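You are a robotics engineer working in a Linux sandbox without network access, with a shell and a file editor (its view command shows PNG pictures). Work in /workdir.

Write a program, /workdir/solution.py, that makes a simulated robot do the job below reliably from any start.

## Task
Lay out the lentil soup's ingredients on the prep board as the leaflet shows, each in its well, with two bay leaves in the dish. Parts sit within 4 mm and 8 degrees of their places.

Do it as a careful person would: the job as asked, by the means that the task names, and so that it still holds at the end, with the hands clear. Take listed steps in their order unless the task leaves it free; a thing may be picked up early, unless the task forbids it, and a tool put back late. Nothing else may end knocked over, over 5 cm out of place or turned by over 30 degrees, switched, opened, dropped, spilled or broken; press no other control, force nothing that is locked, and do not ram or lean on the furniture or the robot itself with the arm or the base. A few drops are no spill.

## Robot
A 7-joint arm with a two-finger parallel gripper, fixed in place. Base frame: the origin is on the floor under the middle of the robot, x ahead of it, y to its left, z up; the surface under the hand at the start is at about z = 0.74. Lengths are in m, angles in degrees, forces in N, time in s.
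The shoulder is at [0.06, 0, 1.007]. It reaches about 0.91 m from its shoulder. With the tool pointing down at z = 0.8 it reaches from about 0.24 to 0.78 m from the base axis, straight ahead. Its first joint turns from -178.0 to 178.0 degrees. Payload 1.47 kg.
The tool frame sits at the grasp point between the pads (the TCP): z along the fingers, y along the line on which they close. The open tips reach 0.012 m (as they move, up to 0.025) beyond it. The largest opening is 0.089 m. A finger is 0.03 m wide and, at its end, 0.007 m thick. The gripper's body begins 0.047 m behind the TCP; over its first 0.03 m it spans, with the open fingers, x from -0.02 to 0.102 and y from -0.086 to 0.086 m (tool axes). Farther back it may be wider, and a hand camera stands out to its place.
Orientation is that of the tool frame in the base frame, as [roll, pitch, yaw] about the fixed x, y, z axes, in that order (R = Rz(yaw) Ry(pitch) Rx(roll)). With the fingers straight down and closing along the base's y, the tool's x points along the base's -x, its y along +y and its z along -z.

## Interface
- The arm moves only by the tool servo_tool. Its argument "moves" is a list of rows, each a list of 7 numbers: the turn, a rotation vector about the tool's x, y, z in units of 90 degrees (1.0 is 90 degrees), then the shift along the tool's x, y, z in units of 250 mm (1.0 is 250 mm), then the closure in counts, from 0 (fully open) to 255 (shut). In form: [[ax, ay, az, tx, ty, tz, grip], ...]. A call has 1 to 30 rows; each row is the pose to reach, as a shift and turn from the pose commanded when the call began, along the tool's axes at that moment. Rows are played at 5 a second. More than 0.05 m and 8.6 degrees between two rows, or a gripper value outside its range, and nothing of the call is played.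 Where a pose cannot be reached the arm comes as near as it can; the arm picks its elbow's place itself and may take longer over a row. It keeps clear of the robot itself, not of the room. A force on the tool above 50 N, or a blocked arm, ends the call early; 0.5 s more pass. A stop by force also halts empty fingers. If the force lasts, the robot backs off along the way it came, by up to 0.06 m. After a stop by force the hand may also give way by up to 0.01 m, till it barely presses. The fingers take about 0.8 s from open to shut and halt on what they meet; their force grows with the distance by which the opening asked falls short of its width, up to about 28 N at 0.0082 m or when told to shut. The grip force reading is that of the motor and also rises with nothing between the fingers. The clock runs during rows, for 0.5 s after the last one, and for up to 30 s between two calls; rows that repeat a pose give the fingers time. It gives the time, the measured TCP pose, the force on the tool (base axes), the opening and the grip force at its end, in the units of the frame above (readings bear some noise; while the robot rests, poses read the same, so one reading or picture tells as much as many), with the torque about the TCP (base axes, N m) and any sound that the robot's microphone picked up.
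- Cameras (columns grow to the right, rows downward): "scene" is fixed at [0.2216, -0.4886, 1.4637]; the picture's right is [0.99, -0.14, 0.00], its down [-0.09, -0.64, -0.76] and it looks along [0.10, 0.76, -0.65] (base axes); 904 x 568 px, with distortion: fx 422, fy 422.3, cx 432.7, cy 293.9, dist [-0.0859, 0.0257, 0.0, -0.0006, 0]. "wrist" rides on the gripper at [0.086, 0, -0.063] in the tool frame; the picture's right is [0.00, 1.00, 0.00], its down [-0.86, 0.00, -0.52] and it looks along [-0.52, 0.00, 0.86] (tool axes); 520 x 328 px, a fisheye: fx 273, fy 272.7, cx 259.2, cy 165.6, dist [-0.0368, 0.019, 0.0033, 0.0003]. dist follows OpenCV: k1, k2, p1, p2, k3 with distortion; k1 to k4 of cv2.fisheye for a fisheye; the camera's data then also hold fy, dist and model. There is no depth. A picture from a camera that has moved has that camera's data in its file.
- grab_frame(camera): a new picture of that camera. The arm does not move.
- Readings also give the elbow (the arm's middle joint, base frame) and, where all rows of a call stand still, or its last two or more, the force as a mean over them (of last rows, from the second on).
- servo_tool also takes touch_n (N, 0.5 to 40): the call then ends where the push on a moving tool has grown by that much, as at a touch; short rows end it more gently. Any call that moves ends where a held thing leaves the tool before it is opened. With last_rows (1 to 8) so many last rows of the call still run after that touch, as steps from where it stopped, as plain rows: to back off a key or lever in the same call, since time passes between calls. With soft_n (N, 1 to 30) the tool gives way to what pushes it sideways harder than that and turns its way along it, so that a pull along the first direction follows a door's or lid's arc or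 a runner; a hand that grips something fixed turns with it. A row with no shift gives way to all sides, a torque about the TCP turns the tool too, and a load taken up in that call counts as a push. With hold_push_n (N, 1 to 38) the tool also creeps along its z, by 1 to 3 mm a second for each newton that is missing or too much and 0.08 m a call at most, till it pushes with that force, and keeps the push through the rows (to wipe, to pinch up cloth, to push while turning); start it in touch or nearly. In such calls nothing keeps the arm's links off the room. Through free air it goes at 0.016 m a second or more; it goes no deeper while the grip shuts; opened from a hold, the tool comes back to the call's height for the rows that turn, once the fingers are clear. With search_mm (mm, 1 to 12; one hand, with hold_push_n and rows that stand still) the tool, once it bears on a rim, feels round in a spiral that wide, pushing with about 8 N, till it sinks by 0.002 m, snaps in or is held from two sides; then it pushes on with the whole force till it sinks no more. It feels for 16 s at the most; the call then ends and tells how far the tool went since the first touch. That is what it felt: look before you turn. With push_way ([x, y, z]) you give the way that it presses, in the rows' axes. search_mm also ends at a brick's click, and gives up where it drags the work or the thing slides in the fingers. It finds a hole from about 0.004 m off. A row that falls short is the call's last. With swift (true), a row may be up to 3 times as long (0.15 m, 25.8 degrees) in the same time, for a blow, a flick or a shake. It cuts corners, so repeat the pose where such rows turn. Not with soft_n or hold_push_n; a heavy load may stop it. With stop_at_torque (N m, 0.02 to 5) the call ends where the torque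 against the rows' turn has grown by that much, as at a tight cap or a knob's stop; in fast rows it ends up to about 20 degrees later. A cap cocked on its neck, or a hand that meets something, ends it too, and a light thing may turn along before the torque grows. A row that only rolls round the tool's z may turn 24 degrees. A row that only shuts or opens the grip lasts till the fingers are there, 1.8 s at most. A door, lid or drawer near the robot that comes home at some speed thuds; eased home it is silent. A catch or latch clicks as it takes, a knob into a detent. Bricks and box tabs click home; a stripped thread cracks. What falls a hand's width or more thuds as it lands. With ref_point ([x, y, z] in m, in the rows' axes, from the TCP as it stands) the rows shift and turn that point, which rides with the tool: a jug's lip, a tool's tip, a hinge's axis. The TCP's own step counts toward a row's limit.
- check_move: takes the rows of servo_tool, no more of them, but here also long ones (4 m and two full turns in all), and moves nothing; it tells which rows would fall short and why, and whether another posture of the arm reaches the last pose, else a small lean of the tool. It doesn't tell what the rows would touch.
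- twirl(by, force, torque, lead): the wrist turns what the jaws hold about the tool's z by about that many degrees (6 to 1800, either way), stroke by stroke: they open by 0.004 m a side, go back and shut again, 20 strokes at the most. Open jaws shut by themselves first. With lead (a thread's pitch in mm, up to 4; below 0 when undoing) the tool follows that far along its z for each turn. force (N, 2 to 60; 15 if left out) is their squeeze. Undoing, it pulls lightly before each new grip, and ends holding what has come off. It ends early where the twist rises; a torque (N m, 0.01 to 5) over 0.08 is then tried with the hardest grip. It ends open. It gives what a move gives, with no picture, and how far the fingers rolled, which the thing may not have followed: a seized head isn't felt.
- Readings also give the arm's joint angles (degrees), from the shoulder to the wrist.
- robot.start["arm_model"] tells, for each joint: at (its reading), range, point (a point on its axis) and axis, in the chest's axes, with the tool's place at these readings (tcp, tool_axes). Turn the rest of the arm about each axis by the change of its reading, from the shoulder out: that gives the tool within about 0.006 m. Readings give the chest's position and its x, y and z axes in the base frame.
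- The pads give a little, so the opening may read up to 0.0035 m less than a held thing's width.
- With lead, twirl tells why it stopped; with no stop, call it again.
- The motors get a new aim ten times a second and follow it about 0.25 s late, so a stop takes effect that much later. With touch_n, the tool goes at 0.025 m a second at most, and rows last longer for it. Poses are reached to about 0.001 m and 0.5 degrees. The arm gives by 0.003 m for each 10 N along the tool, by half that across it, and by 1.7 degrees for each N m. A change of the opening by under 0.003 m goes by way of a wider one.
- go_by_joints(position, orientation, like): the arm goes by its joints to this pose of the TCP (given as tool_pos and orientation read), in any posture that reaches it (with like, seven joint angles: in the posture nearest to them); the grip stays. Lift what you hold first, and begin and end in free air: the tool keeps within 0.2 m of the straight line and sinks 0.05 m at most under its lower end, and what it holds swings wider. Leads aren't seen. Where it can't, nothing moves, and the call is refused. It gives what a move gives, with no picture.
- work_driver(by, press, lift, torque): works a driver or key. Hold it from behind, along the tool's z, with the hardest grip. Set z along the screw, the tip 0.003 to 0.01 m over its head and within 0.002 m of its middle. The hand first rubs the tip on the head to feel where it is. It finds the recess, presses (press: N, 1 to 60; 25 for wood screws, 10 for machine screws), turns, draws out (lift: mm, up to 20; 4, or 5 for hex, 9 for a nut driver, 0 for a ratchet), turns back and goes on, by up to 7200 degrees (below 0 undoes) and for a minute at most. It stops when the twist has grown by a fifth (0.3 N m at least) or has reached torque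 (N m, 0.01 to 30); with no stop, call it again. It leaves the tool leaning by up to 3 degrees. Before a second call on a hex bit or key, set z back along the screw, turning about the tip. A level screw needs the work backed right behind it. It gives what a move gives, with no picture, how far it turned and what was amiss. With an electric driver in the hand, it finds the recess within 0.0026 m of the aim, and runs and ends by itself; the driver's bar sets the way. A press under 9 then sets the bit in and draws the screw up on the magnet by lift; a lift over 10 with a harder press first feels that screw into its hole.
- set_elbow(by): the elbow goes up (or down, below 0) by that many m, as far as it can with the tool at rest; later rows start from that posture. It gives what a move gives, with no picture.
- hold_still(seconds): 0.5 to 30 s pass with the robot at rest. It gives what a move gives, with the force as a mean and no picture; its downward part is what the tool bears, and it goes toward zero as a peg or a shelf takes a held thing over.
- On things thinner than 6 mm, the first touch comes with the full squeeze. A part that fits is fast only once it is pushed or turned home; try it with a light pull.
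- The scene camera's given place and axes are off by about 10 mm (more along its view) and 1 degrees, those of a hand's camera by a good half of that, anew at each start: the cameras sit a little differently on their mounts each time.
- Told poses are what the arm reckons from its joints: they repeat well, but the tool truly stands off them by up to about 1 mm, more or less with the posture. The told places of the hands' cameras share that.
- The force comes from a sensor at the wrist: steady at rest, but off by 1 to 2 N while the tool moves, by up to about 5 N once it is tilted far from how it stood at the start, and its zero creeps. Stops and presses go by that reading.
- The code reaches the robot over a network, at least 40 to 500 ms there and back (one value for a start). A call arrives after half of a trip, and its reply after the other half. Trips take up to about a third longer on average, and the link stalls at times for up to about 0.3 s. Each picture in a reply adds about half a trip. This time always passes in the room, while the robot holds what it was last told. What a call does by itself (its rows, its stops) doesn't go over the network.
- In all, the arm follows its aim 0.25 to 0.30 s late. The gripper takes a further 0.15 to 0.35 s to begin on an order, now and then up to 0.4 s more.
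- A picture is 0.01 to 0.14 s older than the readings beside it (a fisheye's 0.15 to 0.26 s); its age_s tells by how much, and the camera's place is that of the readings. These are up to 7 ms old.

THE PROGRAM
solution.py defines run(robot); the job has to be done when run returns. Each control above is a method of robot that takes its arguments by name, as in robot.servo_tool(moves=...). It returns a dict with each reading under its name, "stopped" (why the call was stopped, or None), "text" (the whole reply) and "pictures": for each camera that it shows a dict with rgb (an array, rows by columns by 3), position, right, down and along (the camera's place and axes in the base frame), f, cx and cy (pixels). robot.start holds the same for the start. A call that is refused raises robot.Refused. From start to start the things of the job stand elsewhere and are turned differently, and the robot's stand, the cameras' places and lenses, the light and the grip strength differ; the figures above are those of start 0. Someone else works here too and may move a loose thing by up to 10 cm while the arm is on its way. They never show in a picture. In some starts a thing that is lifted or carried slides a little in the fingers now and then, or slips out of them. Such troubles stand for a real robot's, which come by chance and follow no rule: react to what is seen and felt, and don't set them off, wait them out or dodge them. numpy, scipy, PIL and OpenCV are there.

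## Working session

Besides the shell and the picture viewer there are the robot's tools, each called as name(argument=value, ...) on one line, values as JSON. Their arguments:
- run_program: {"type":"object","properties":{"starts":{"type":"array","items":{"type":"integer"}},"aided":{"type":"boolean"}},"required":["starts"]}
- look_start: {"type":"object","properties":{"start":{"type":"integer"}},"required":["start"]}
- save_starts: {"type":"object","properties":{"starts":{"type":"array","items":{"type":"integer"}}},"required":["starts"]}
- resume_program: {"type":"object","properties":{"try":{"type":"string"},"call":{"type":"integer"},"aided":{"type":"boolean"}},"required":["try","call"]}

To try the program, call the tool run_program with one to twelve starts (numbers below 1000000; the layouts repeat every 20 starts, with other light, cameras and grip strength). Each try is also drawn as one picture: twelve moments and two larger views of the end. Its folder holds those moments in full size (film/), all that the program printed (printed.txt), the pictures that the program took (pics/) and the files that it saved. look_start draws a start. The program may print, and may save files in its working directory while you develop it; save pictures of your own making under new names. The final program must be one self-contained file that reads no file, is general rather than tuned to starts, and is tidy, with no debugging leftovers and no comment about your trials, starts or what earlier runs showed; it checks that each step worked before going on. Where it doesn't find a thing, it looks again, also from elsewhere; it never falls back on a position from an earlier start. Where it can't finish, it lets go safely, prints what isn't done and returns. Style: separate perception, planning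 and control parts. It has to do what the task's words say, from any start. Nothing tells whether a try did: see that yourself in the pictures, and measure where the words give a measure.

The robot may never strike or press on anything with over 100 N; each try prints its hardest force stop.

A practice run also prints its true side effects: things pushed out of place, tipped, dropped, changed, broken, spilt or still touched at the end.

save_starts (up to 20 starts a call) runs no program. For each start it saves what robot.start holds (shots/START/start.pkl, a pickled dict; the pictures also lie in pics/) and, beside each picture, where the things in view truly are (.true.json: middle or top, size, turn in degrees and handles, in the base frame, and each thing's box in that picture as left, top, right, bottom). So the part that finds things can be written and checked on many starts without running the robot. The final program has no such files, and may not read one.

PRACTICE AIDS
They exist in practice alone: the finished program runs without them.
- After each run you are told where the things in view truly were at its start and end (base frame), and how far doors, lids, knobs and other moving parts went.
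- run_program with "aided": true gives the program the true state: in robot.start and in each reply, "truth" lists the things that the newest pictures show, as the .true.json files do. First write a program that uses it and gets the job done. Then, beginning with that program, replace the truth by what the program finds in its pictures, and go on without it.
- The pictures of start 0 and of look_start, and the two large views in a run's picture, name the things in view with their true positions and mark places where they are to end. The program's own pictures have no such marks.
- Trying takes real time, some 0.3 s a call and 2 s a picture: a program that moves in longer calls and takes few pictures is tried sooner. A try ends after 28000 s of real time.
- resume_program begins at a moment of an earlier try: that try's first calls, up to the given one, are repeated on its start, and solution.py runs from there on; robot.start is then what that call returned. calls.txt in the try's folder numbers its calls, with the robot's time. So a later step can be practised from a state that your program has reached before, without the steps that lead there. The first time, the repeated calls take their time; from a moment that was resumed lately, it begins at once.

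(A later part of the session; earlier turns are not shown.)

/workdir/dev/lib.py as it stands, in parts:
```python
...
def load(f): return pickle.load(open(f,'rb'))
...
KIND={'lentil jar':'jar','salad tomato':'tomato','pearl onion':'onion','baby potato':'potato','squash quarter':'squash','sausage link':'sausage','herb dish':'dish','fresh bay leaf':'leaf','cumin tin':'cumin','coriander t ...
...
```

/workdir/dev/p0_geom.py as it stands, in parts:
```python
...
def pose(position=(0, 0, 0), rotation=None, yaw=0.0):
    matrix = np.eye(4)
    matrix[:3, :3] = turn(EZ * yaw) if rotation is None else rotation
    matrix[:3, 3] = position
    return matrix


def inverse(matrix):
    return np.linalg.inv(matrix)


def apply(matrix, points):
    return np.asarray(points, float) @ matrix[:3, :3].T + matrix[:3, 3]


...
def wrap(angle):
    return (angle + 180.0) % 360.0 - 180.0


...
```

```bash
cd /workdir/dev && cat p3_plan.py a1.py
```

```text
# =============================================================================
# Planning: what the hand can reach, what it would touch, and how to hold a thing.
# =============================================================================

FULL_OPENING = 0.0888
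FINGER_HALF_WIDTH = 0.015


def tip_reach(opening):
    """How far the fingertips stand beyond the TCP; the fingers swing on links of 55 mm."""
    return np.sqrt(0.055 ** 2 - (opening / 2 - 0.009) ** 2) - 0.030


def hand_boxes(opening):
    """The hand as boxes (low corner, high corner) in the tool frame; the fingers come first."""
    tip, pad = tip_reach(opening), opening / 2
    boxes = []
    for half_width, thickness, near, far in ((0.015, 0.0075, 0.0, 0.018), (0.015, 0.014, 0.018, 0.038),
                                             (0.017, 0.026, 0.038, 0.052), (0.017, 0.036, 0.052, 0.070)):
        boxes.append(((-half_width, pad, tip - far), (half_width, pad + thickness, tip - near)))
        boxes.append(((-half_width, -pad - thickness, tip - far), (half_width, -pad, tip - near)))
    knuckle = min(pad + 0.049, 0.087)
    boxes += [((-0.008, -knuckle, -0.100), (0.008, knuckle, tip - 0.062)),
              ((-0.024, -0.054, -0.090), (0.024, 0.054, -0.047)),
              ((-0.042, -0.054, -0.290), (0.042, 0.054, -0.090)),
              ((-0.058, -0.020, -0.140), (-0.020, 0.020, -0.078)),
              ((0.068, -0.020, -0.095), (0.112, 0.020, -0.052))]
    return np.array(boxes)


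def hand_points(opening):
    """Points on the edges and faces of the hand."""
    points = []
    for low, high in hand_boxes(opening):
        spacing = 0.016 if high[2] > -0.085 else 0.05
        axes = [np.linspace(a, b, int(np.ceil((b - a) / spacing)) + 1) for a, b in zip(low, high)]
        grid = np.stack(np.meshgrid(*axes), -1).reshape(-1, 3)
        points.append(grid[np.any((grid == low) | (grid == high), axis=1)])
    return np.vstack(points)


class Block:
    """An obstacle: an upright prism with rounded corners, solid from its top down."""

    def __init__(self, frame, half, top, corner=0.0):
        self.into = inverse(frame)[:2]
        self.half, self.top, self.corner = np.array(half) - corner, top, corner

    def distance(self, points):
        q = np.abs(points @ self.into[:, :3].T + self.into[:, 3]) - self.half
        side = np.hypot(*np.maximum(q, 0).T).T + np.minimum(q.max(-1), 0) - self.corner
        over = points[..., 2] - self.top
        return np.hypot(np.maximum(side, 0), np.maximum(over, 0)) + np.minimum(np.maximum(side, over), 0)


class Slope:
    """An obstacle: all that lies behind a plane and under a height."""

    def __init__(self, point, normal, top):
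        self.point, self.normal, self.top = point, normal, top

    def distance(self, points):
        return np.maximum((points - self.point) @ self.normal, points[..., 2] - self.top)


def clearance(tools, points, obstacles):
    """For each tool pose, the least distance of these points of the tool frame from the obstacles."""
    placed = np.einsum("nij,kj->nki", tools[:, :3, :3], points) + tools[:, None, :3, 3]
    return np.min([o.distance(placed).min(1) for o in obstacles], axis=0)


class Reach:
    """The arm's reach, from the model of its joints."""

    def __init__(self, start):
        model = start["arm_model"]
        axes, origin = np.array(start["chest axes"]).T, np.array(start["chest position"])
        self.at, self.limits = np.array(model["at"]), np.array(model["range"])
        self.points = np.array(model["point"]) @ axes.T + origin
        self.axes = unit(np.array(model["axis"]) @ axes.T)
        self.tool = tool_pose(start)
        self.shoulder, elbow, wrist = self.points[[1, 3, 5]]
        self.length = np.linalg.norm(elbow - self.shoulder) + np.linalg.norm(wrist - elbow)
        offset = apply(inverse(self.tool), wrist)
        self.behind, self.aside = -offset[2], np.hypot(*offset[:2])

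    def spare(self, tools):
        """By how much the arm could still stretch at these tool poses."""
        z = tools[..., :3, 2]
        arm = tools[..., :3, 3] - self.behind * z - self.shoulder
        along = np.sum(arm * z, -1)
        across = np.sqrt(np.maximum(np.sum(arm * arm, -1) - along ** 2, 0))
        return self.length - np.hypot(along, across - self.aside)

    def strain(self, tools):
        """A cost that grows near the limits of the arm and is infinite beyond them."""
        spare, roll = self.spare(tools), np.abs(wrist_roll(tools))
        lean = angle_between(tools[..., :3, 2], -EZ)
        cost = np.maximum(0.035 - spare, 0) / 0.015 + np.maximum(roll - 115, 0) / 20 + (lean / 25) ** 2
        return np.where((spare > 0.008) & (roll < 158) & (lean < 62), cost, np.inf)

    def posture(self, tool):
        """Joint angles for a tool pose, with the elbow up and over the line to the tool."""
        joints = np.array([bearing(tool[:3, 3]), 10, 0, 100, 0, 70, -wrist_roll(tool)], float)
        for _ in range(60):
            chain, points, axes = np.eye(4), [], []
            for point, axis, angle in zip(self.points, self.axes, joints - self.at):
                points.append(apply(chain, point))
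                axes.append(chain[:3, :3] @ axis)
                rotation = turn(axis * angle)
                chain = chain @ pose(point - rotation @ point, rotation)
            now = chain @ self.tool
            error = np.r_[tool[:3, 3] - now[:3, 3], 0.3 * np.radians(turn_vector(tool[:3, :3] @ now[:3, :3].T))]
            jacobian = np.vstack([np.cross(axes, now[:3, 3] - points).T, 0.3 * np.transpose(axes)])
            jacobian[:, 2] = 0
            step = jacobian.T @ np.linalg.solve(jacobian @ jacobian.T + 1e-4 * np.eye(6), error)
            joints = np.clip(joints + np.clip(np.degrees(step), -20, 20), *self.limits.T)
        return joints


def tool_pose(reading):
    return pose(reading["tool_pos"], Rotation.from_euler("xyz", reading["orientation"], degrees=True).as_matrix())

LOG = open('log.txt', 'w')
def log(*a): print(*a, file=LOG, flush=True)
def cnt(w): return float(np.clip(255 * (1 - w / 0.0888), 0, 255))
class Arm:
    def __init__(s, robot):
        s.r = robot; s.last = robot.start; s.g = 0; s.reach = Reach(robot.start)
    @property
    def tool(s): return tool_pose(s.last)
    def call(s, poses, **kw):
        base = inverse(s.tool); rows = []
        for T in poses:
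            d = base @ T; rows.append([*map(float, turn_vector(d[:3, :3]) / 90), *map(float, d[:3, 3] / .25), s.g])
        s.last = o = s.r.servo_tool(moves=rows, **kw)
        extra = [l for l in o['text'].split('\n') if l.split(':')[0] not in ('clock', 'tool_pos', 'orientation', 'wrist_force', 'torque', 'gripper_width', 'grip_force', 'joint angles', 'elbow', 'chest position', 'chest axes', "joints allow a turn about the tool's z of")]
        extra = [e for e in extra if not e.startswith('mean force') and 'as much as was asked' not in e]
        if extra: log('     !!', o['clock'], extra)
        return o['stopped']
    def go(s, T, step=.04, **kw):
        P = list(path_steps(s.tool, T, step, 7.5))
        while P:
            part, P = P[:22], P[22:]
            st = s.call(part, **kw)
            if st: return st
        if gap(s.tool, T)[0] > .003: log('     short', gap(s.tool, T))
    def grip(s, w):
        s.g = cnt(w); s.call([s.tool])
KINDS = {'lentil jar': (.056, .086, .06, .045), 'tin': (.04, .038, .024, .0145), 'salad tomato': (.052, .043, .0215, .0145), 'pearl onion': (.05, .052, .02, .0135), 'baby potato': (.043, .04, .02, .0135),
         'sausage link': (.028, .028, .014, .0122), 'squash quarter': (.038, .04, .02, .011), 'herb dish': (.006, .029, 0, 0)}
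def pinch(point, y, z, depth, w):
    return pose(point + z * (depth - tip_reach(w)), np.c_[np.cross(y, z), y, z])
def grips(name):
    w, h, hp, hmin = KINDS['tin' if name.endswith(' tin') else name]; out = []
    for a in (range(0, 360, 10) if name.split()[-1] in ('jar', 'tin', 'tomato', 'onion', 'dish') else (90, 270)):
        y = heading(a)
        if name == 'herb dish':
            z = turn(np.cross(y, EZ) * -18) @ -EZ; n = np.cross(z, np.cross(y, EZ)); n = unit(n) * np.sign(n @ y)
            out += [pinch(y * .0405 + EZ * .016, s * n, z, 0, w) for s in (1, -1)]; continue
        for lam in (range(-40, 41, 8) if name[:3] not in ('squ', 'sau') else [0]):
            z = turn(y * lam) @ -EZ; c, s = np.cos(np.radians(lam)), abs(np.sin(np.radians(lam)))
            out.append(pinch(EZ * hp + (EY * .002 if 'saus' in name else 0), y, z, (hp - hmin - .015 * s) / c, w))
    return np.array(out), w
def run(robot):
    import pickle
    a = Arm(robot); R = a.reach; world = {}; pics = []
    def upd(tr, tag=''):
        seen = {}
        for t in tr:
            n = t['name']; mates = [x for x in tr if x['name'] == n]
            if n in ('baby potato', 'fresh bay leaf') and tag != 'init':
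                ks = [n + '0', n + '1']
                if len(mates) == 2: k = ks[[x is t for x in mates].index(True)]
                else:
                    k = min(ks, key=lambda k: np.linalg.norm(np.subtract(world[k]['centre'], t['centre'])))
                    if np.linalg.norm(np.subtract(world[k]['centre'], t['centre'])) > .003 and cur[0] in ks: k = cur[0]
                if k != cur[0] and np.linalg.norm(np.subtract(world[k]['centre'], t['centre'])) > .003: log('  MOVED', a.last['clock'], tag, k, world[k]['centre'], world[k]['yaw'], '->', t['centre'], t['yaw'], t['tilt'])
                world[k] = t; continue
            same = [k for k in world if world[k]['name'] == t['name']]
            near = min(same, key=lambda k: np.linalg.norm(np.subtract(world[k]['centre'], t['centre'])), default=None)
            if near is None or (tag == 'init' and np.linalg.norm(np.subtract(world[near]['centre'], t['centre'])) > .005): near = t['name'] + str(len(same))
            elif near != cur[0] and (np.linalg.norm(np.subtract(world[near]['centre'], t['centre'])) > .003 or abs(wrap(t['yaw'] - world[near]['yaw'])) > 4): log('  MOVED', a.last['clock'], tag, near, world[near]['centre'], world[near]['yaw'], '->', t['centre'], t['yaw'], t['tilt'])
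            world[near] = t
    cur = [None]
    def look(tag, pic=True):
        if pic:
            f = robot.grab_frame(camera='wrist'); pics.append((tag, f['pictures']['wrist'], a.last['tool_pos'], a.last['orientation'], f['truth'], a.last['gripper_width'], cur[0]))
        old = world.get(cur[0])
        upd(f['truth'] if pic else a.last['truth'], tag)
        if cur[0]:
            t = world[cur[0]]
            log('   ', tag, a.last['clock'], 'w', a.last['gripper_width'], 'gf', a.last['grip_force'], 'obj', np.round(apply(inverse(B), t['centre']) * 1000, 1), round(wrap(t['yaw'] - byaw)), t['tilt'], 'inhand', np.round(apply(inverse(a.tool), t['centre']) * 1000, 1), '' if t is not old else 'UNSEEN')
    def P(k): t = world[k]; return pose([*t['centre'][:2], t['foot_top_z'][0] + (.002 if 'potato' in k else 0)], yaw=t['yaw'])
    def obstacles(skip):
        o = []
        for k, t in world.items():
            if k != skip and t['name'] not in ('slate board', 'recipe leaflet', 'prep board'):
                h = np.array(t['size'][:2]) / 2 if t['tilt'] < 30 else np.array([.012, .012]); o.append(Block(P(k), h, t['foot_top_z'][1], h.min()))
        o.append(Block(B @ pose([.39, -.115, 0]), (.042, .022), .778))
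        o.append(Slope(apply(B, [0, .185, -.032]), B[:3, :3] @ np.array([0, -.866, .5]), 1.01))
        return o
    upd(robot.start['truth'], 'init')
    b = world['prep board0']; byaw = b['yaw']; B = pose([*b['centre'][:2], .772], yaw=byaw)
    def view(u, v, d, spin):
        Rr = hand_rotation(byaw + spin, 31, byaw + spin); return pose(apply(B, [u, v, d]) - Rr @ np.array([.086, 0, -.063]), Rr)
    T = view(0, 0, .28, 90)
    a.last = robot.go_by_joints(position=list(T[:3, 3]), orientation=list(Rotation.from_matrix(T[:3, :3]).as_euler('xyz', degrees=True)), like=list(R.posture(T)))
    look('init')
    for v in ((-.05, 0, .27, 180), (-.32, 0, .25, 90), (.05, 0, .27, 0), (.31, 0, .26, 90)):
        a.go(view(*v)); look('init')
    def travel(T, pts, obs, margin):
        here = a.tool
        for z in np.arange(min(here[2, 3], T[2, 3]), 1.1, .005):
            A, C = shifted(here, EZ * max(0, z - here[2, 3])), shifted(T, EZ * max(0, z - T[2, 3]))
            if clearance(blend(A, C, np.linspace(0, 1, 30)), pts, obs).min() > margin: break
        for Q in (A, C, T):
            if gap(a.tool, Q)[0] > .002 or gap(a.tool, Q)[1] > 1:
                st = a.go(Q)
                if st: return st
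    jobs = [('lentil jar0', -135, 82), ('coriander tin0', 100, 82), ('cumin tin0', 25, 82), ('oregano tin0', -50, 82), ('salad tomato0', -62, 0), ('pearl onion0', -135, 0), ('baby potato0', 8, 6), ('baby potato1', 78, 16),
            ('squash quarter0', 27, -82), ('sausage link0', -100, -82), ('herb dish0', 127, -70), ('fresh bay leaf0', 127, -59), ('fresh bay leaf1', 127, -81)]
    floor = [Block(B, (.18, .125), .772), Block(B, (1, 1), .752)]
    for k, u, v in jobs:
      cur[0] = k; name = k[:-1]
      for attempt in range(3):
        log(k, 'attempt', attempt)
        if world[k]['tilt'] > 20 and 'leaf' not in k or 'leaf' in k and world[k]['tilt'] < 60: log('  fallen'); break
        goal = B @ pose([u * MM, v * MM, -.012]); ok = False
        for rep in range(3):
            start = P(k); obs = obstacles(k)
            if 'leaf' in k:
                w = .002; c = np.array(world[k]['centre']); Rr = hand_rotation(byaw + 90, 10, byaw + 60)
                pick = pose(c + EZ * .012 + B[:3, 0] * .001 - Rr[:, 2] * tip_reach(0), Rr)
                up = Rr.T @ EZ; up[1] = 0; up = unit(up)
                Rp = hand_rotation(byaw + 90, 45, byaw + 180) @ turn(EY * -np.degrees(np.arctan2(-up[0], -up[2])))
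                place = pose(apply(goal, [-.024, 0, .006]) - Rp @ (-up * .042 + EZ * tip_reach(0)), Rp); break
            G, w = grips(name); picks = start @ G; pts = hand_points(w + .02)
            cl = clearance(picks, pts, obs); c1 = R.strain(picks) + R.strain(picks + np.outer([0, 0, .05, 0], [0, 0, 0, 1])) + np.maximum(.015 - cl, 0) / .003 + np.where(cl < .003, np.inf, 0)
            yaws = np.arange(-180, 180, 10) if len(G) > 30 else [0]
            pl = np.array([goal @ pose(yaw=y) @ G for y in yaws]); c = c1[None] + R.strain(pl) + np.abs(yaws)[:, None] / 90
            idx = np.argsort(c, axis=None)[:1500]; idx = idx[np.isfinite(c.ravel()[idx])]
            if not len(idx): log('  no grip'); break
            pl = pl.reshape(-1, 4, 4)[idx]; cl2 = clearance(pl, hand_points(w + .01), obs); c = c.ravel()[idx] + np.maximum(.015 - cl2, 0) / .003 + np.where(cl2 < .003, 1e3, 0)
            j = np.argmin(c); gi = idx[j] % len(G); pick, place = picks[gi], pl[j]
            log('  plan cost %.1f clear %.3f %.3f lean %.0f roll %.0f %.0f yaw %d spare %.3f' % (c[j], cl[gi], cl2[j], angle_between(pick[:3, 2], -EZ), wrist_roll(pick), wrist_roll(place), yaws[idx[j] // len(G)], R.spare(pick)))
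            a.g = cnt(w + .02)
            travel(shifted(pick, EZ * (.045 if 'jar' not in k else .06)), pts, obstacles(None) + floor, .015); look('hover')
            if gap(P(k), start)[0] < .002: break
        if 'leaf' in k:
            a.g = cnt(.022); travel(shifted(pick, EZ * .04), hand_points(.022), obstacles(None) + floor, .015); look('hover')
        a.go(pick, step=.015); look('down', False)
        a.grip({'sal': .0483, 'squ': .0352, 'sau': .0252, 'pea': .046, 'bab': .0385}.get(k[:3], 0))
        look('shut', False)
        t = world[k]; hh = np.array(t['size']) / 2 if 'leaf' not in k else np.array([.008, .011, .03])
        held = apply(inverse(a.tool), apply(pose(t['centre'], yaw=t['yaw']), np.array([[x, y, z] for x in (-1, 0, 1) for y in (-1, 0, 1) for z in (-1, 1)]) * hh))
        over = shifted(place, EZ * (.022 if 'leaf' not in k else .035))
        st = a.go(shifted(a.tool, EZ * .035)); look('lift', False)
        if not st: st = travel(over, np.vstack([hand_points(w), held]), obs + floor, .009)
        look('over')
        if st or (a.last['gripper_width'] < w - .012):
            log('  LOST', st); a.go(shifted(a.tool, EZ * .06)); a.grip(.08); a.r.hold_still(seconds=2); look('lost'); f = robot.grab_frame(camera='scene'); upd(f['truth']); look('lost2', False); continue
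        a.go(shifted(place, EZ * (.015 if 'leaf' not in k else .01)), step=.01); st = a.go(shifted(place, -EZ * .002 * ('leaf' not in k)), touch_n=3); log('    short by', round((a.tool[2, 3] - place[2, 3]) * 1000, 1), a.last['wrist_force']); look('touch', False)
        a.grip(w + .01 if 'leaf' not in k else .008)
        look('open', False)
        if 'leaf' in k or 'dish' in k: a.go(shifted(a.tool, -a.tool[:3, 2] * .025), step=.005)
        a.go(shifted(a.tool, EZ * .06)); look('left'); break
      pickle.dump(pics, open('log.pkl', 'wb'))
    cur[0] = None; a.g = 0; a.go(view(0, 0, .25, 90)); look('end')
    for t in pics[-1][4]: log('END', t['name'], np.round(apply(inverse(B), t['centre']) * 1000, 1), round(wrap(t['yaw'] - byaw)), t['tilt'])
    pickle.dump(pics, open('log.pkl', 'wb'))
```

```bash
cd /workdir/dev && cat lib.py t2.py t4.py t5.py; ls ../runs; cat ../shots/0/pics/*scene*.true.json 2>/dev/null | head -c 3000; ls ../shots/0 ../shots/0/pics
```

```text
from scipy import ndimage
from scipy.interpolate import CubicSpline
import functools,collections,itertools,pickle,glob,time,sys,json,os
for _f in ['p0_geom.py','p1_models.py','p1_shapes.py','p3_plan.py','p2_view.py','p2_fit.py','p2_marks.py']: exec(compile(open('/workdir/dev/'+_f).read(),_f,'exec'))
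np.set_printoptions(suppress=True,precision=4,linewidth=200)
LOGS=sorted(glob.glob('/workdir/runs/009*/log.pkl')+glob.glob('/workdir/runs/010*/log.pkl'))
def load(f): return pickle.load(open(f,'rb'))
def toolof(l): return tool_pose({'tool_pos':l[2],'orientation':l[3]})
def tile(ims,n,f='a'):
    ims=list(ims)
    while len(ims)%n: ims.append(ims[0]*0)
    cv2.imwrite(f'/workdir/v/{f}.png',np.vstack([np.hstack(ims[i:i+n]) for i in range(0,len(ims),n)]))
def viewof(l,E):
    v=View(l[1],E); v.mask_hand(toolof(l),l[5] if len(l)>5 else .0888); return v
KIND={'lentil jar':'jar','salad tomato':'tomato','pearl onion':'onion','baby potato':'potato','squash quarter':'squash','sausage link':'sausage','herb dish':'dish','fresh bay leaf':'leaf','cumin tin':'cumin','coriander tin':'coriander','oregano tin':'oregano','paprika tin':'paprika'}
def truepose(t,B):
    k=KIND[t['name']];c=np.array(t['centre'],float)
    if k=='onion': c[2]-=.0045
    if k=='leaf' and t['tilt']>60: return pose(c,B[:3,:3]@turn(EY*-t['tilt']))
    return pose(c,yaw=t['yaw'])
def crop(v,pix,ok,n=220,text=''):
    c=(pix.min(0)+pix.max(0))/2;s=n/(np.ptp(pix,axis=0).max()*1.25+6)
    im=cv2.warpAffine(v.rgb,np.array([[s,0,n/2-s*c[0]],[0,s,n/2-s*c[1]]]),(n,n),flags=cv2.INTER_CUBIC);im=(np.clip(im/230,0,1)**.8*255).astype(np.uint8)[:,:,::-1].copy()
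    for p,o in zip((pix-c)*s+n/2,ok): cv2.circle(im,tuple(np.round(p).astype(int)),1,(0,255,0) if o else (255,0,255),-1)
    cv2.putText(im,text,(2,12),0,.4,(0,255,255))
    return im

def learn_grey(v,B):
    g=level_grid(np.zeros(3),(.22,.165),.004).reshape(-1,3);px=v.project(apply(B,g[box_distance(g,BOARD_HALF)>.015]-EZ*.02))
    v.camera.grey=np.median(sample(v.rgb,px)[sample(v.usable,px)>.99],0)
def hider(B):
    def hidden(p,eye):
        q=apply(inverse(B),p[:,None]+unit(eye-p)[:,None]*np.array([.002,.004,.007,.011,.016,.024])[:,None])
        return np.any(q[...,2]<ground_height(q)-.001,1)
    return hidden
def dataset(f):
    L=load(f);B,E=load('/workdir/dev/cals.pkl')[f];learn_grey(viewof(L[0],E),B);return L,B,E
def show(sh,P,v,hid,text='',n=200):
    T=trace_shape(sh,P,v,2,hid);px=np.vstack([t.pixels for t in T])
    return crop(v,px,np.concatenate([t.support() for t in T]),n,text) if len(px)>3 else np.zeros((n,n,3),np.uint8)
from lib import *
out={}
for f in LOGS:
    E=Camera();L=load(f); V=[viewof(l,E) for l in L[:5]]; b=[t for t in L[0][4] if t['name']=='prep board'][0]
    B=pose([*b['centre'][:2],.772],yaw=b['yaw'])
    B,q=fit_board(V[:1],B,[.001,.001,1e-5,.01,.01,.3],[12,6,3],True)
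    B,q=fit_board(V,B,[.01,.01,1e-5,.01,.01,3],[14,10,6,3],True)
    V+=[viewof(l,E) for l in L if l[0]=='left'][:8]
    B,q=fit_board(V,B,[.01,.01,1e-5,.01,.01,3],[4,3,2],True)
    tr=[trace_board(v,B,2) for v in V]; r=[np.median(abs(x.pull(np.zeros(len(x.points)),1)[0][x.support()])) for x in tr]
    print(f.split('/')[3],round(q.mean(),2),np.round((B[:3,3]-[*b['centre'][:2],.772])*1000,1),np.round(E.error[:3]*1000,1),np.round(E.error[3:6],2),np.round(np.median(r),2),np.round(max(r),2))
    out[f]=(B,E)
pickle.dump(out,open('cals.pkl','wb'))
E=Camera();L=load('../runs/005_start16/log.pkl');V=[viewof(l[:4],E) for l in L[:10]]
B=pose([.528,.222,.772],yaw=-45)
B,q=fit_board(V,B,[.01,.01,.01,.01,.01,3],[14,10,6,3,2,2],True);print(B[:3,3],E,q.mean())
tr=[trace_board(v,B,2) for v in V];print(np.round([np.median(abs(x.pull(np.zeros(len(x.points)),1)[0][x.support()])) for x in tr],2))
pickle.dump((B,E),open('cal005.pkl','wb'))
from lib import *
ims=[]
for f in LOGS[int(sys.argv[1]):int(sys.argv[2])]:
    L,B,E=dataset(f);V=[viewof(L[i],E) for i in (0,2,4)];hid=hider(B);row=[];t0=time.time()
    for k,sh in SHAPES.items():
        if k=='leaf': continue
        g=level_grid(-EZ*.02,(.43,.16),.006).reshape(-1,3);g=apply(B,g[box_distance(g,BOARD_HALF)>.015]);res=[]
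        for vs,seeds in [([v],sd) for v in V[1:] for sd in rough_poses(sh,[v],g[np.linalg.norm(g[:,:2]-v.eye[:2],axis=1)<.2],turn(np.outer(range(0,360,15) if k in('potato','squash','sausage','rack') else [0],EZ)),3)]:
            P,sc=search_pose(sh,vs,seeds,[.004,.004,0,0,0,10])
            F=fit_shape(sh,vs,P,[.005,.005,.0003,.3,.3,10],hid);res.append((F.support*F.paint,sc,F,vs[0]))
        res.sort(key=lambda r:-r[0]);n=2 if k=='potato' else 1
        for q,sc,F,v in res[:n]:
            tr=[t for t in L[0][4]+L[2][4]+L[4][4] if KIND.get(t['name'])==k] or [{'centre':apply(B,[.39,-.115,0]),'yaw':-45}];t=min(tr,key=lambda t:np.linalg.norm(F.place[:3,3]-t['centre']))
            row.append(f"{k[:3]} {q:.2f}/{res[n][0] if len(res)>n else 0:.2f} {np.linalg.norm(F.place[:2,3]-t['centre'][:2])*1000:.1f}"+(f" y{wrap(bearing(F.place[:3,0])-t['yaw']):.0f}" if k in('potato','squash','sausage','rack') else ''))
            ims.append(show(sh,F.place,v,hid,f'{sc:.2f} {F.support:.2f} {F.paint:.2f}',120))
    print(round(time.time()-t0),'|'.join(row))
tile(ims,13)
from lib import *
R=collections.defaultdict(list);ims=collections.defaultdict(list);rng=np.random.default_rng(0)
for f in LOGS[::2]:
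    L,B,E=dataset(f);hid=hider(B)
    for l in L:
        if l[0] not in('hover','over','left'): continue
        name=l[6][:-1];k=KIND[name];T=toolof(l);tr=[t for t in l[4] if t['name']==name]
        if not tr or (k=='leaf' and l[0]=='over'): continue
        t=min(tr,key=lambda t:np.linalg.norm(T[:3,3]-t['centre']))
        if t['tilt']>15 and k!='leaf': continue
        sh=SHAPES[k];v=viewof(l,E);P=truepose(t,B);h=hid if k!='leaf' else (lambda p,e:(p[:,2]<.78)&(t['tilt']>60))
        if l[0]=='over':
            sp=[.003,.0007,.005,1.5,4 if not sh.dots else .1,1.5];G=shifted(P,-T[:3,2]*rng.uniform(0,.007))
            F=max([fit_shape(sh,[v],shifted(G,T[:3,2]*d),sp,h,T[:3,:3],(7,4,2)) for d in (0,.005)],key=lambda F:F.support)
        else:
            G=P@pose([*rng.normal(size=2)*.001,0],yaw=rng.normal()*4*(k!='leaf'));F=fit_shape(sh,[v],G,[.004,.004,.0005,.5,.5,10],h)
        Q=F.place;sc=0
        if sh.label and l[0]!='over': Q=turn_to_label(sh,Q@pose(yaw=30),[v])
        if sh.dots and l[0]!='over':
            if k=='potato': Q,sc=turn_to_dots(sh,Q,[v],[.1,.1,20],np.array([Q@pose(yaw=a) for a in range(0,360,3)]))
            else: Q,sc=turn_to_dots(sh,Q,[v],[25,25,0])
        e=(Q[:3,3]-P[:3,3])@(T[:3,:3] if l[0]=='over' else np.eye(3))*1000
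        R[k,l[0]].append([*e,wrap(bearing(Q[:3,0])-bearing(P[:3,0])) if k not in('tomato','onion','dish') else 0,angle_between(Q[:3,2],P[:3,2]),F.support,F.paint,sc,F.points])
        ims[k,l[0]].append((F.support,show(sh,F.place,v,h,f'{k} {l[0]} {F.support:.2f}',170)))
for key,x in R.items():
    x=np.array(x);print(' '.join(key).ljust(16),'mean',x[:,:4].mean(0).round(1),'sd',x[:,:4].std(0).round(1),'tiltmax',x[:,4].max().round(1),'sup',x[:,5].min().round(2),np.median(x[:,5]).round(2),'paint',x[:,6].min().round(2),'dots',x[:,7].min().round(2),np.median(x[:,7]).round(2),int(x[:,8].min()))
tile([min(x,key=lambda a:a[0])[1] for x in ims.values()],9)
002_start8
003_start4
004_start4
005_start16
006_start2
007_start16
008_start0
009_start1
009_start10
009_start2
009_start3
009_start5
009_start7
010_start104
010_start106
010_start108
010_start109
010_start111
010_start112
010_start113
010_start114
010_start115
010_start117
010_start118
010_start119
{"time_s": 0.0, "things": [{"name": "prep board", "centre": [0.528, 0.222, 0.762], "size": [0.36, 0.25, 0.02], "yaw": -45.0, "tilt": 0, "foot_top_z": [0.752, 0.772], "box": [428, 257, 605, 380]}, {"name": "sausage link", "centre": [0.199, 0.452, 0.766], "size": [0.122, 0.033, 0.028], "yaw": 41.0, "tilt": 0, "foot_top_z": [0.752, 0.781], "box": [361, 252, 397, 278]}, {"name": "squash quarter", "centre": [0.415, 0.491, 0.772], "size": [0.082, 0.042, 0.04], "yaw": -37.0, "tilt": 0, "foot_top_z": [0.752, 0.792], "box": [437, 242, 463, 262]}, {"name": "baby potato", "centre": [0.219, 0.374, 0.772], "size": [0.051, 0.043, 0.04], "yaw": 25.0, "tilt": 5, "foot_top_z": [0.75, 0.794], "box": [378, 272, 397, 289]}, {"name": "baby potato", "centre": [0.293, 0.334, 0.772], "size": [0.051, 0.043, 0.04], "yaw": 60.0, "tilt": 5, "foot_top_z": [0.75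, 0.794], "box": [408, 279, 426, 297]}, {"name": "pearl onion", "centre": [0.323, 0.568, 0.778], "size": [0.05, 0.05, 0.052], "yaw": -25.0, "tilt": 0, "foot_top_z": [0.752, 0.804], "box": [410, 226, 426, 243]}, {"name": "salad tomato", "centre": [0.323, 0.434, 0.774], "size": [0.052, 0.052, 0.043], "yaw": -45.0, "tilt": 0, "foot_top_z": [0.752, 0.795], "box": [415, 254, 433, 272]}, {"name": "lentil jar", "centre": [0.786, 0.119, 0.795], "size": [0.056, 0.056, 0.086], "yaw": -45.0, "tilt": 0, "foot_top_z": [0.752, 0.837], "box": [620, 297, 655, 338]}, {"name": "oregano tin", "centre": [0.829, -0.036, 0.771], "size": [0.04, 0.04, 0.038], "yaw": -45.0, "tilt": 0, "foot_top_z": [0.752, 0.79], "box": [674, 360, 700, 386]}, {"name": "cumin tin", "centre": [0.712, 0.059, 0.771], "size": [0.04, 0.04, 0.038], "yaw": -45.0, "tilt": 0, "foot_top_z": [0.752, 0.79], "box": [605, 335, 628, 359]}, {"name": "coriander tin", "centre": [0.853, 0.059, 0.771], "size": [0.04, 0.04, 0.038], "yaw": -45.0, "tilt": 0, "foot_top_z": [0.752, 0.79], "box": [661, 327, 685, 351]}, {"name": "herb dish", "centre": [0.643, -0.034, 0.766], "size": [0.094, 0.094, 0.029], "yaw": -45.0, "tilt": 0, "foot_top_z": [0.752, 0.781], "box": [584, 364, 631, 406]}, {"name": "fresh bay leaf", "centre": [0.708, -0.121, 0.787], "size": [0.06, 0.021, 0.003], "yaw": -50.0, "tilt": 78, "foot_top_z": [0.757, 0.817], "box": [651, 404, 667, 417]}, {"name": "fresh bay leaf", "centre": [0.736, -0.15, 0.787], "size": [0.06, 0.021, 0.003], "yaw": -50.0, "tilt": 78, "foot_top_z": [0.757, 0.817], "box": [673, 414, 689, 428]}, {"name": "slate board", "centre": [0.528, 0.222, 0.759], "size": [0.88, 0.34, 0.038], "yaw": -45.0, "tilt": 0, "foot_top_z": [0.74, 0.778], "box": [344, 228, 716, 467]}]}../shots/0:
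pics
start.pkl

../shots/0/pics:
000_scene.json
000_scene.png
000_scene.true.json
000_wrist.json
000_wrist.png
000_wrist.true.json
```

View /workdir/start0/pics/000_scene.png

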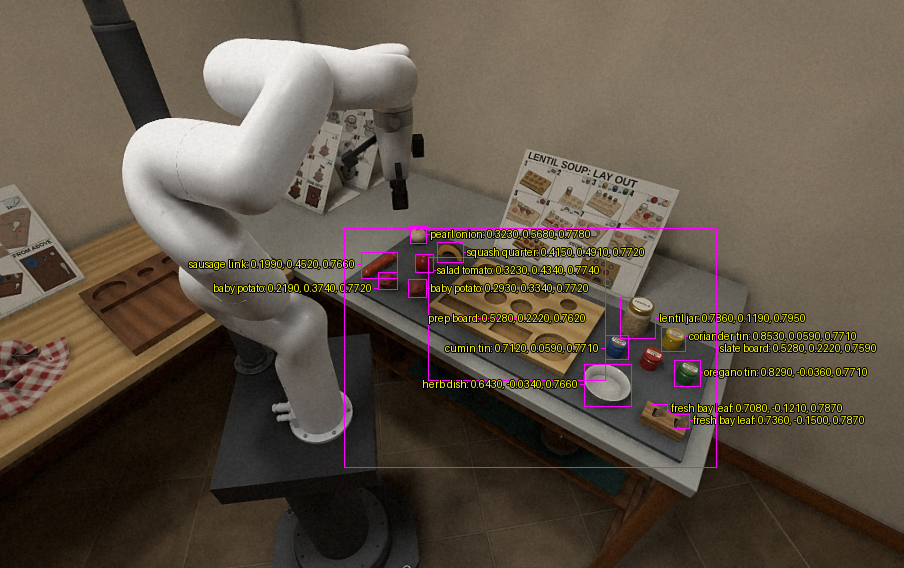

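```bash
cd /workdir/dev && cat > t6.py <<'E'
from lib import *
for s in range(20):
    T=json.load(open(f'../shots/{s}/pics/000_scene.true.json'))['things']+json.load(open(f'../shots/{s}/pics/000_wrist.true.json'))['things']
    b=[t for t in T if t['name']=='prep board'][0];B=pose([*b['centre'][:2],.772],yaw=b['yaw'])
    st=load(f'../shots/{s}/start.pkl')
    seen=set();row=[]
    for t in T:
        if t['name'] in KIND and tuple(t['centre']) not in seen:
            seen.add(tuple(t['centre']));p=apply(inverse(B),t['centre'])*1000
            row.append(f"{KIND[t['name']][:3]}({p[0]:.0f},{p[1]:.0f},{wrap(t['yaw']-b['yaw']):.0f})")
    print(s,b['centre'],b['yaw'],np.round(st['tool_pos'],2),' '.join(row))
print(st.keys())
E
python3 t6.py; ls ../v | head -50; ls ../runs/009_start1 ../runs/009_start1/film
```

```text
0 [0.528, 0.222, 0.762] -45.0 [0.26 0.31 1.06] sau(-395,-70,86) squ(-270,110,8) pot(-326,-111,70) pot(-245,-87,105) oni(-390,100,20) tom(-295,5,0) jar(255,110,0) ore(395,30,0) cum(245,15,0) cor(345,115,0) dis(262,-100,0) lea(370,-115,-5) lea(410,-116,-5)
1 [0.528, 0.222, 0.762] -45.0 [ 0.46 -0.07  1.1 ] sau(-395,-70,86) squ(-270,110,8) pot(-326,-111,70) pot(-245,-87,105) oni(-390,100,20) tom(-295,5,0) jar(255,110,0) ore(395,30,0) cum(245,15,0) cor(345,115,0) dis(262,-100,0) lea(370,-115,-5) lea(410,-116,-5)
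2 [0.539, 0.221, 0.762] -44.0 [0.26 0.4  1.07] sau(-395,-69,86) squ(-270,111,8) pot(-327,-111,70) pot(-246,-87,105) oni(-389,101,20) tom(-295,6,0) jar(256,109,0) ore(395,28,0) cum(245,14,0) cor(346,114,0) dis(262,-101,0) lea(370,-117,-5) lea(410,-117,-5)
3 [0.528, 0.222, 0.762] -45.0 [ 0.38 -0.08  1.09] sau(-395,-70,86) squ(-270,110,8) pot(-326,-111,70) pot(-245,-87,105) oni(-390,100,20) tom(-295,5,0) jar(255,110,0) ore(395,30,0) cum(245,15,0) cor(345,115,0) dis(262,-100,0) lea(370,-115,-5) lea(410,-116,-5)
4 [0.528, 0.222, 0.762] -45.0 [0.41 0.35 1.09] sau(-395,-70,86) squ(-270,110,8) pot(-327,-112,70) pot(-245,-87,105) oni(-390,100,20) tom(-295,5,0) jar(255,110,0) ore(395,30,0) cum(245,15,0) cor(345,115,0) dis(262,-100,0) lea(370,-115,-5) lea(409,-115,-5)
5 [0.532, 0.224, 0.762] -45.0 [0.4  0.1  1.03] sau(-395,-69,86) squ(-269,111,8) pot(-327,-110,70) pot(-245,-86,105) oni(-390,101,20) tom(-295,6,0) jar(255,110,0) ore(395,30,0) cum(245,15,0) cor(345,115,0) dis(262,-100,0) lea(370,-115,-5) lea(409,-115,-5)
6 [0.528, 0.222, 0.762] -45.0 [0.41 0.06 1.02] sau(-395,-70,86) squ(-270,110,8) pot(-326,-111,70) pot(-245,-87,105) oni(-390,100,20) tom(-295,5,0) jar(255,110,0) ore(395,30,0) cum(245,15,0) cor(345,115,0) dis(262,-100,0) lea(370,-115,-5) lea(410,-116,-5) pap(320,25,0)
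7 [0.536, 0.229, 0.762] -45.0 [0.4  0.01 1.05] sau(-394,-73,86) squ(-270,107,8) pot(-325,-114,70) pot(-245,-89,105) oni(-390,96,20) tom(-294,3,0) jar(255,112,0) ore(395,33,0) cum(246,17,0) cor(344,118,0) dis(263,-98,0) lea(371,-112,-5) lea(412,-112,-4)
8 [0.528, 0.222, 0.762] -45.0 [0.18 0.37 1.06] sau(-395,-70,86) squ(-270,110,8) pot(-326,-111,70) pot(-245,-87,105) oni(-390,100,20) tom(-295,5,0) jar(255,110,0) ore(395,30,0) cum(245,15,0) cor(345,115,0) dis(262,-100,0) lea(370,-115,-5) lea(410,-116,-5)
9 [0.528, 0.222, 0.762] -45.0 [0.36 0.1  1.08] sau(-395,-70,86) squ(-270,110,8) pot(-326,-111,70) pot(-245,-87,105) oni(-390,100,20) tom(-295,5,0) jar(255,110,0) ore(395,30,0) cum(245,15,0) cor(345,115,0) dis(262,-100,0) lea(370,-115,-5) lea(410,-116,-5)
10 [0.538, 0.221, 0.762] -45.0 [0.45 0.05 1.  ] sau(-395,-72,86) squ(-270,109,8) pot(-325,-113,70) pot(-245,-88,105) oni(-390,98,20) tom(-295,4,0) jar(255,111,0) ore(395,32,0) cum(245,16,0) cor(344,117,0) dis(263,-99,0) lea(371,-113,-5) lea(411,-114,-4) pap(320,26,0)
11 [0.528, 0.222, 0.762] -45.0 [0.39 0.13 1.06] sau(-395,-70,86) squ(-270,110,8) pot(-326,-111,70) pot(-245,-87,105) oni(-390,100,20) tom(-295,5,0) jar(255,110,0) ore(395,30,0) cum(245,15,0) cor(345,115,0) dis(262,-100,0) lea(370,-115,-5) lea(410,-116,-5)
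12 [0.528, 0.222, 0.762] -45.0 [ 0.48 -0.13  1.01] sau(-395,-70,86) squ(-270,110,8) pot(-326,-111,70) pot(-245,-87,105) oni(-390,100,20) tom(-295,5,0) jar(255,110,0) ore(395,30,0) cum(245,15,0) cor(345,115,0) dis(262,-100,0) lea(370,-115,-5) lea(410,-116,-5) pap(320,25,0)
13 [0.528, 0.222, 0.762] -45.0 [ 0.44 -0.14  1.04] sau(-395,-70,86) squ(-270,110,8) pot(-326,-111,70) pot(-245,-87,105) oni(-390,100,20) tom(-295,5,0) jar(255,110,0) ore(395,30,0) cum(245,15,0) cor(345,115,0) dis(262,-100,0) lea(370,-115,-5) lea(410,-116,-5)
14 [0.528, 0.222, 0.762] -45.0 [0.46 0.04 1.02] sau(-395,-70,86) squ(-270,110,8) pot(-326,-111,70) pot(-245,-87,105) oni(-390,100,20) tom(-295,5,0) jar(255,110,0) ore(395,30,0) cum(245,15,0) cor(345,115,0) dis(262,-100,0) lea(370,-115,-5) lea(410,-116,-5) pap(320,25,0)
15 [0.543, 0.224, 0.762] -45.0 [0.24 0.4  1.06] sau(-396,-71,86) squ(-271,110,8) pot(-327,-112,70) pot(-246,-88,105) oni(-390,99,20) tom(-296,4,0) jar(255,110,0) ore(395,31,0) cum(245,16,0) cor(344,115,0) dis(262,-100,0) lea(369,-115,-5) lea(409,-115,-4)
16 [0.528, 0.222, 0.762] -45.0 [0.44 0.13 1.01] sau(-395,-70,86) squ(-270,110,8) pot(-326,-111,70) pot(-245,-87,105) oni(-390,100,20) tom(-295,5,0) jar(255,110,0) ore(395,30,0) cum(245,15,0) cor(345,115,0) dis(262,-100,0) lea(370,-115,-5) lea(410,-116,-5) pap(320,25,0)
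17 [0.528, 0.222, 0.762] -45.0 [0.45 0.12 1.01] sau(-395,-70,86) squ(-270,110,8) pot(-326,-111,70) pot(-245,-87,105) oni(-390,100,20) tom(-295,5,0) jar(255,110,0) ore(395,30,0) cum(245,15,0) cor(345,115,0) dis(262,-100,0) lea(370,-115,-5) lea(410,-116,-5) pap(320,25,0)
18 [0.528, 0.222, 0.762] -45.0 [0.38 0.37 1.08] sau(-395,-70,86) squ(-270,110,8) pot(-326,-111,70) pot(-245,-87,105) oni(-390,100,20) tom(-295,5,0) jar(255,110,0) ore(395,30,0) cum(245,15,0) cor(345,115,0) dis(262,-100,0) lea(370,-115,-5) lea(410,-116,-5)
19 [0.528, 0.222, 0.762] -45.0 [0.44 0.3  1.05] sau(-395,-70,86) squ(-270,110,8) pot(-327,-112,70) pot(-245,-87,105) oni(-390,100,20) tom(-295,5,0) jar(255,110,0) ore(395,30,0) cum(245,15,0) cor(345,115,0) dis(262,-100,0) lea(370,-115,-5) lea(409,-115,-5)
dict_keys(['stopped', 'text', 'clock', 'tool_pos', 'orientation', 'wrist_force', 'torque', 'gripper_width', 'grip_force', 'joint angles', 'elbow', 'chest position', 'chest axes', 'pictures', 'arm_model'])
a.png
b.png
sc0.png
sc1.png
sc2.png
sc3.png
sc4.png
../runs/009_start1:
calls.txt
film
film.png
log.pkl
log.txt
pics
printed.txt
solution.py

../runs/009_start1/film:
00_0s.png
01_22s.png
02_44s.png
03_61s.png
04_84s.png
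05_101s.png
06_131s.png
07_153s.png
08_194s.png
09_238s.png
10_296s.png
11_340s.png
```

```bash
cd /workdir/runs && for d in 009_* 010_*; do echo $d; awk '/^sausage/{f=1} /^herb/{f=0} f' $d/log.txt | grep -E "down|shut|over|touch|open|left" | sed -E 's/ +/ /g; s/ gf [0-9.]+//' | awk '{ $2=""; printf "%s |", $0} END {print ""}' | sed -E 's/inhand \[([^]]*)\]//g; s/obj //g'; done | cut -c1-330
```

```text
009_start1
hover  w 0.0483 [-395.3 -70. -6. ] 86 0  |down  w 0.0483 [-395.3 -70. -6. ] 86 0  |shut  w 0.0255 [-395.3 -70. -6. ] 86 1  |over  w 0.0252 [-100.4 -82. 24. ] 0 1  |touch  w 0.0252 [-100.4 -82. 2. ] 0 1  |open  w 0.0377 [-101.1 -81.3 2. ] 0 0  |left  w 0.0377 [-101.1 -81.3 2. ] 0 0  |
009_start10
hover  w 0.0479 [-394.6 -72.1 -6. ] 86 0  |down  w 0.0479 [-394.6 -72.1 -6. ] 86 0  |shut  w 0.0262 [-393.9 -71.4 -6. ] 86 0  |over  w 0.0259 [-100.4 -82. 25. ] 0 0  |touch  w 0.0259 [-100.4 -82. 2. ] 0 0  |open  w 0.0374 [-100.4 -82. 2. ] 0 0  |left  w 0.0374 [-100.4 -82. 2. ] 0 0  |
009_start2
hover  w 0.048 [-395.1 -68.8 -6. ] 86 0  |down  w 0.048 [-395.1 -68.8 -6. ] 86 0  |shut  w 0.0265 [-395.1 -68.8 -6. ] 86 1  |over  w 0.0265 [-100.4 -81.7 24. ] 0 1  |touch  w 0.0265 [-100.4 -81.7 2. ] 1 1  |open  w 0.0377 [-101.2 -82.4 2. ] 1 0  |left  w 0.0377 [-101.2 -82.4 2. ] 1 0  |
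009_start3
hover  w 0.0481 [-395.3 -70. -6. ] 86 0  |down  w 0.0481 [-395.3 -70. -6. ] 86 0  |shut  w 0.0259 [-394.6 -69.3 -6. ] 87 1  |over  w 0.0259 [-99.7 -82.7 24. ] 1 2  |touch  w 0.0259 [-98.3 -82.7 2. ] 1 2  |open  w 0.0385 [-99. -79.2 2. ] 1 11  |left  w 0.0385 [-99. -79.2 2. ] 1 11  |
009_start5
hover  w 0.0482 [-395.3 -68.6 -6. ] 86 0  |down  w 0.0482 [-395.3 -68.6 -6. ] 86 0  |shut  w 0.0259 [-395.3 -68.6 -6. ] 86 1  |over  w 0.0256 [-100.4 -83.4 25. ] 0 0  |touch  w 0.0256 [-99.7 -82.7 2. ] 0 0  |open  w 0.0382 [-99. -82. 2.] 0 0  |left  w 0.0382 [-99. -82. 2.] 0 0  |
009_start7
hover  w 0.0484 [-393.9 -72.8 -6. ] 86 0  |down  w 0.0484 [-393.9 -72.8 -6. ] 86 0  |shut  w 0.026 [-393.9 -72.8 -6. ] 86 0  |over  w 0.026 [-99. -83.4 23. ] 0 0  |touch  w 0.026 [-99. -82. 2.] 0 0  |open  w 0.0384 [-99. -82. 2.] 0 0  |left  w 0.0384 [-99. -82. 2.] 0 0  |
010_start104
hover  w 0.0479 [-395.3 -70. -6. ] 86 0  |down  w 0.0479 [-395.3 -70. -6. ] 86 0  |shut  w 0.0272 [-393.9 -70. -6. ] 87 1  |over  w 0.0272 [-101.1 -82.7 22. ] 1 2  |touch  w 0.0272 [-100.4 -82. 2. ] 1 0  |open  w 0.0381 [-100.4 -82. 2. ] 1 0  |left  w 0.0381 [-100.4 -82. 2. ] 1 0  |
010_start106
hover  w 0.0481 [-395.3 -70. -6. ] 86 0  |down  w 0.0481 [-395.3 -70. -6. ] 86 0  |shut  w 0.0273 [-395.3 -70. -6. ] 86 1  |over  w 0.0273 [-99.7 -81.3 25. ] 0 1  |touch  w 0.0273 [-99. -82. 2.] 0 1  |open  w 0.038 [-99. -82. 2.] 0 0  |left  w 0.038 [-99. -82. 2.] 0 0  |
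010_start108
hover  w 0.0479 [-395.3 -70. -6. ] 86 0  |down  w 0.0479 [-395.3 -70. -6. ] 86 0  |shut  w 0.0274 [-395.3 -70. -6. ] 86 0  |over  w 0.0274 [-99. -83.4 25. ] 0 0  |touch  w 0.0274 [-99.7 -82.7 2. ] 0 1  |open  w 0.038 [-99.7 -79.9 2. ] 0 11  |left  w 0.038 [-99.7 -79.9 2. ] 0 11  |
010_start109
hover  w 0.0479 [-395.3 -70. -6. ] 86 0  |down  w 0.0479 [-395.3 -70. -6. ] 86 0  |shut  w 0.0272 [-396. -69.3 -6. ] 86 0  |over  w 0.0272 [-99.7 -81.3 25. ] 0 1  |touch  w 0.0272 [-99.7 -82.7 2. ] 0 0  |open  w 0.0381 [-99.7 -82.7 2. ] 0 0  |left  w 0.0381 [-99.7 -82.7 2. ] 0 0  |
010_start111
hover  w 0.048 [-395.3 -70. -6. ] 86 0  |down  w 0.048 [-395.3 -70. -6. ] 86 0  |shut  w 0.0273 [-395.3 -70. -6. ] 86 1  |over  w 0.0273 [-99.7 -82.7 23. ] 0 1  |touch  w 0.0273 [-98.3 -81.3 2. ] 0 0  |open  w 0.0381 [-98.3 -81.3 2. ] 0 0  |left  w 0.0381 [-98.3 -81.3 2. ] 0 0  |
010_start112
hover  w 0.048 [-395.3 -70. -6. ] 86 0  |down  w 0.048 [-395.3 -70. -6. ] 86 0  |shut  w 0.0276 [-394.6 -69.3 -6. ] 86 0  |over  w 0.0276 [-99.7 -82.7 23. ] 0 0  |touch  w 0.0276 [-99.7 -82.7 2. ] 0 2  |open  w 0.0384 [-99.7 -81.3 2. ] 0 11  |left  w 0.0384 [-99.7 -81.3 2. ] 0 11  |
010_start113
hover  w 0.0481 [-395.3 -70. -6. ] 86 0  |down  w 0.0481 [-395.3 -70. -6. ] 86 0  |shut  w 0.0271 [-395.3 -70. -6. ] 86 0  |over  w 0.0271 [-99. -82. 26.] 0 0  |touch  w 0.0271 [-99. -82. 2.] 0 0  |open  w 0.038 [-99. -82. 2.] 0 0  |left  w 0.038 [-99. -82. 2.] 0 0  |
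010_start114
hover  w 0.048 [-395.3 -70. -6. ] 86 0  |down  w 0.048 [-395.3 -70. -6. ] 86 0  |shut  w 0.0272 [-395.3 -70. -6. ] 86 1  |over  w 0.0272 [-98.3 -82.7 23. ] 0 1  |touch  w 0.0272 [-99.7 -82.7 2. ] 0 1  |open  w 0.038 [-99.7 -82.7 2. ] 0 0  |left  w 0.038 [-99.7 -82.7 2. ] 0 0  |
010_start115
hover  w 0.0479 [-395.3 -70. -6. ] 86 0  |down  w 0.0479 [-395.3 -70. -6. ] 86 0  |shut  w 0.0272 [-394.6 -70.7 -6. ] 86 0  |over  w 0.0272 [-99. -83.4 24. ] 0 0  |touch  w 0.0272 [-99.7 -82.7 3. ] 0 0  |open  w 0.0381 [-99.7 -79.9 2. ] 0 11  |left  w 0.0381 [-99.7 -79.9 2. ] 0 11  |
010_start117
hover  w 0.0479 [-395.3 -70. -6. ] 86 0  |down  w 0.0479 [-395.3 -70. -6. ] 86 0  |shut  w 0.0272 [-395.3 -70. -6. ] 86 0  |over  w 0.0272 [-99.7 -82.7 26. ] 0 1  |touch  w 0.0272 [-99. -82. 2.] 0 1  |open  w 0.0381 [-99. -82. 2.] 0 0  |left  w 0.0381 [-99. -82. 2.] 0 0  |
010_start118
hover  w 0.0479 [-395.3 -70. -6. ] 86 0  |down  w 0.0479 [-395.3 -70. -6. ] 86 0  |shut  w 0.0272 [-396. -69.3 -6. ] 86 1  |over  w 0.0272 [-100.4 -82. 23. ] 0 1  |touch  w 0.0272 [-100.4 -82. 2. ] 0 2  |open  w 0.0381 [-99. -82. 2.] 0 0  |left  w 0.0381 [-99. -82. 2.] 0 0  |
010_start119
hover  w 0.048 [-395.3 -70. -6. ] 86 0  |down  w 0.048 [-395.3 -70. -6. ] 86 0  |shut  w 0.0273 [-395.3 -70. -6. ] 86 0  |over  w 0.0273 [-99.7 -81.3 24. ] 1 1  |touch  w 0.0273 [-99.7 -81.3 2. ] 0 1  |open  w 0.0381 [-99.7 -81.3 2. ] 0 0  |left  w 0.0381 [-99.7 -81.3 2. ] 0 0  |
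```

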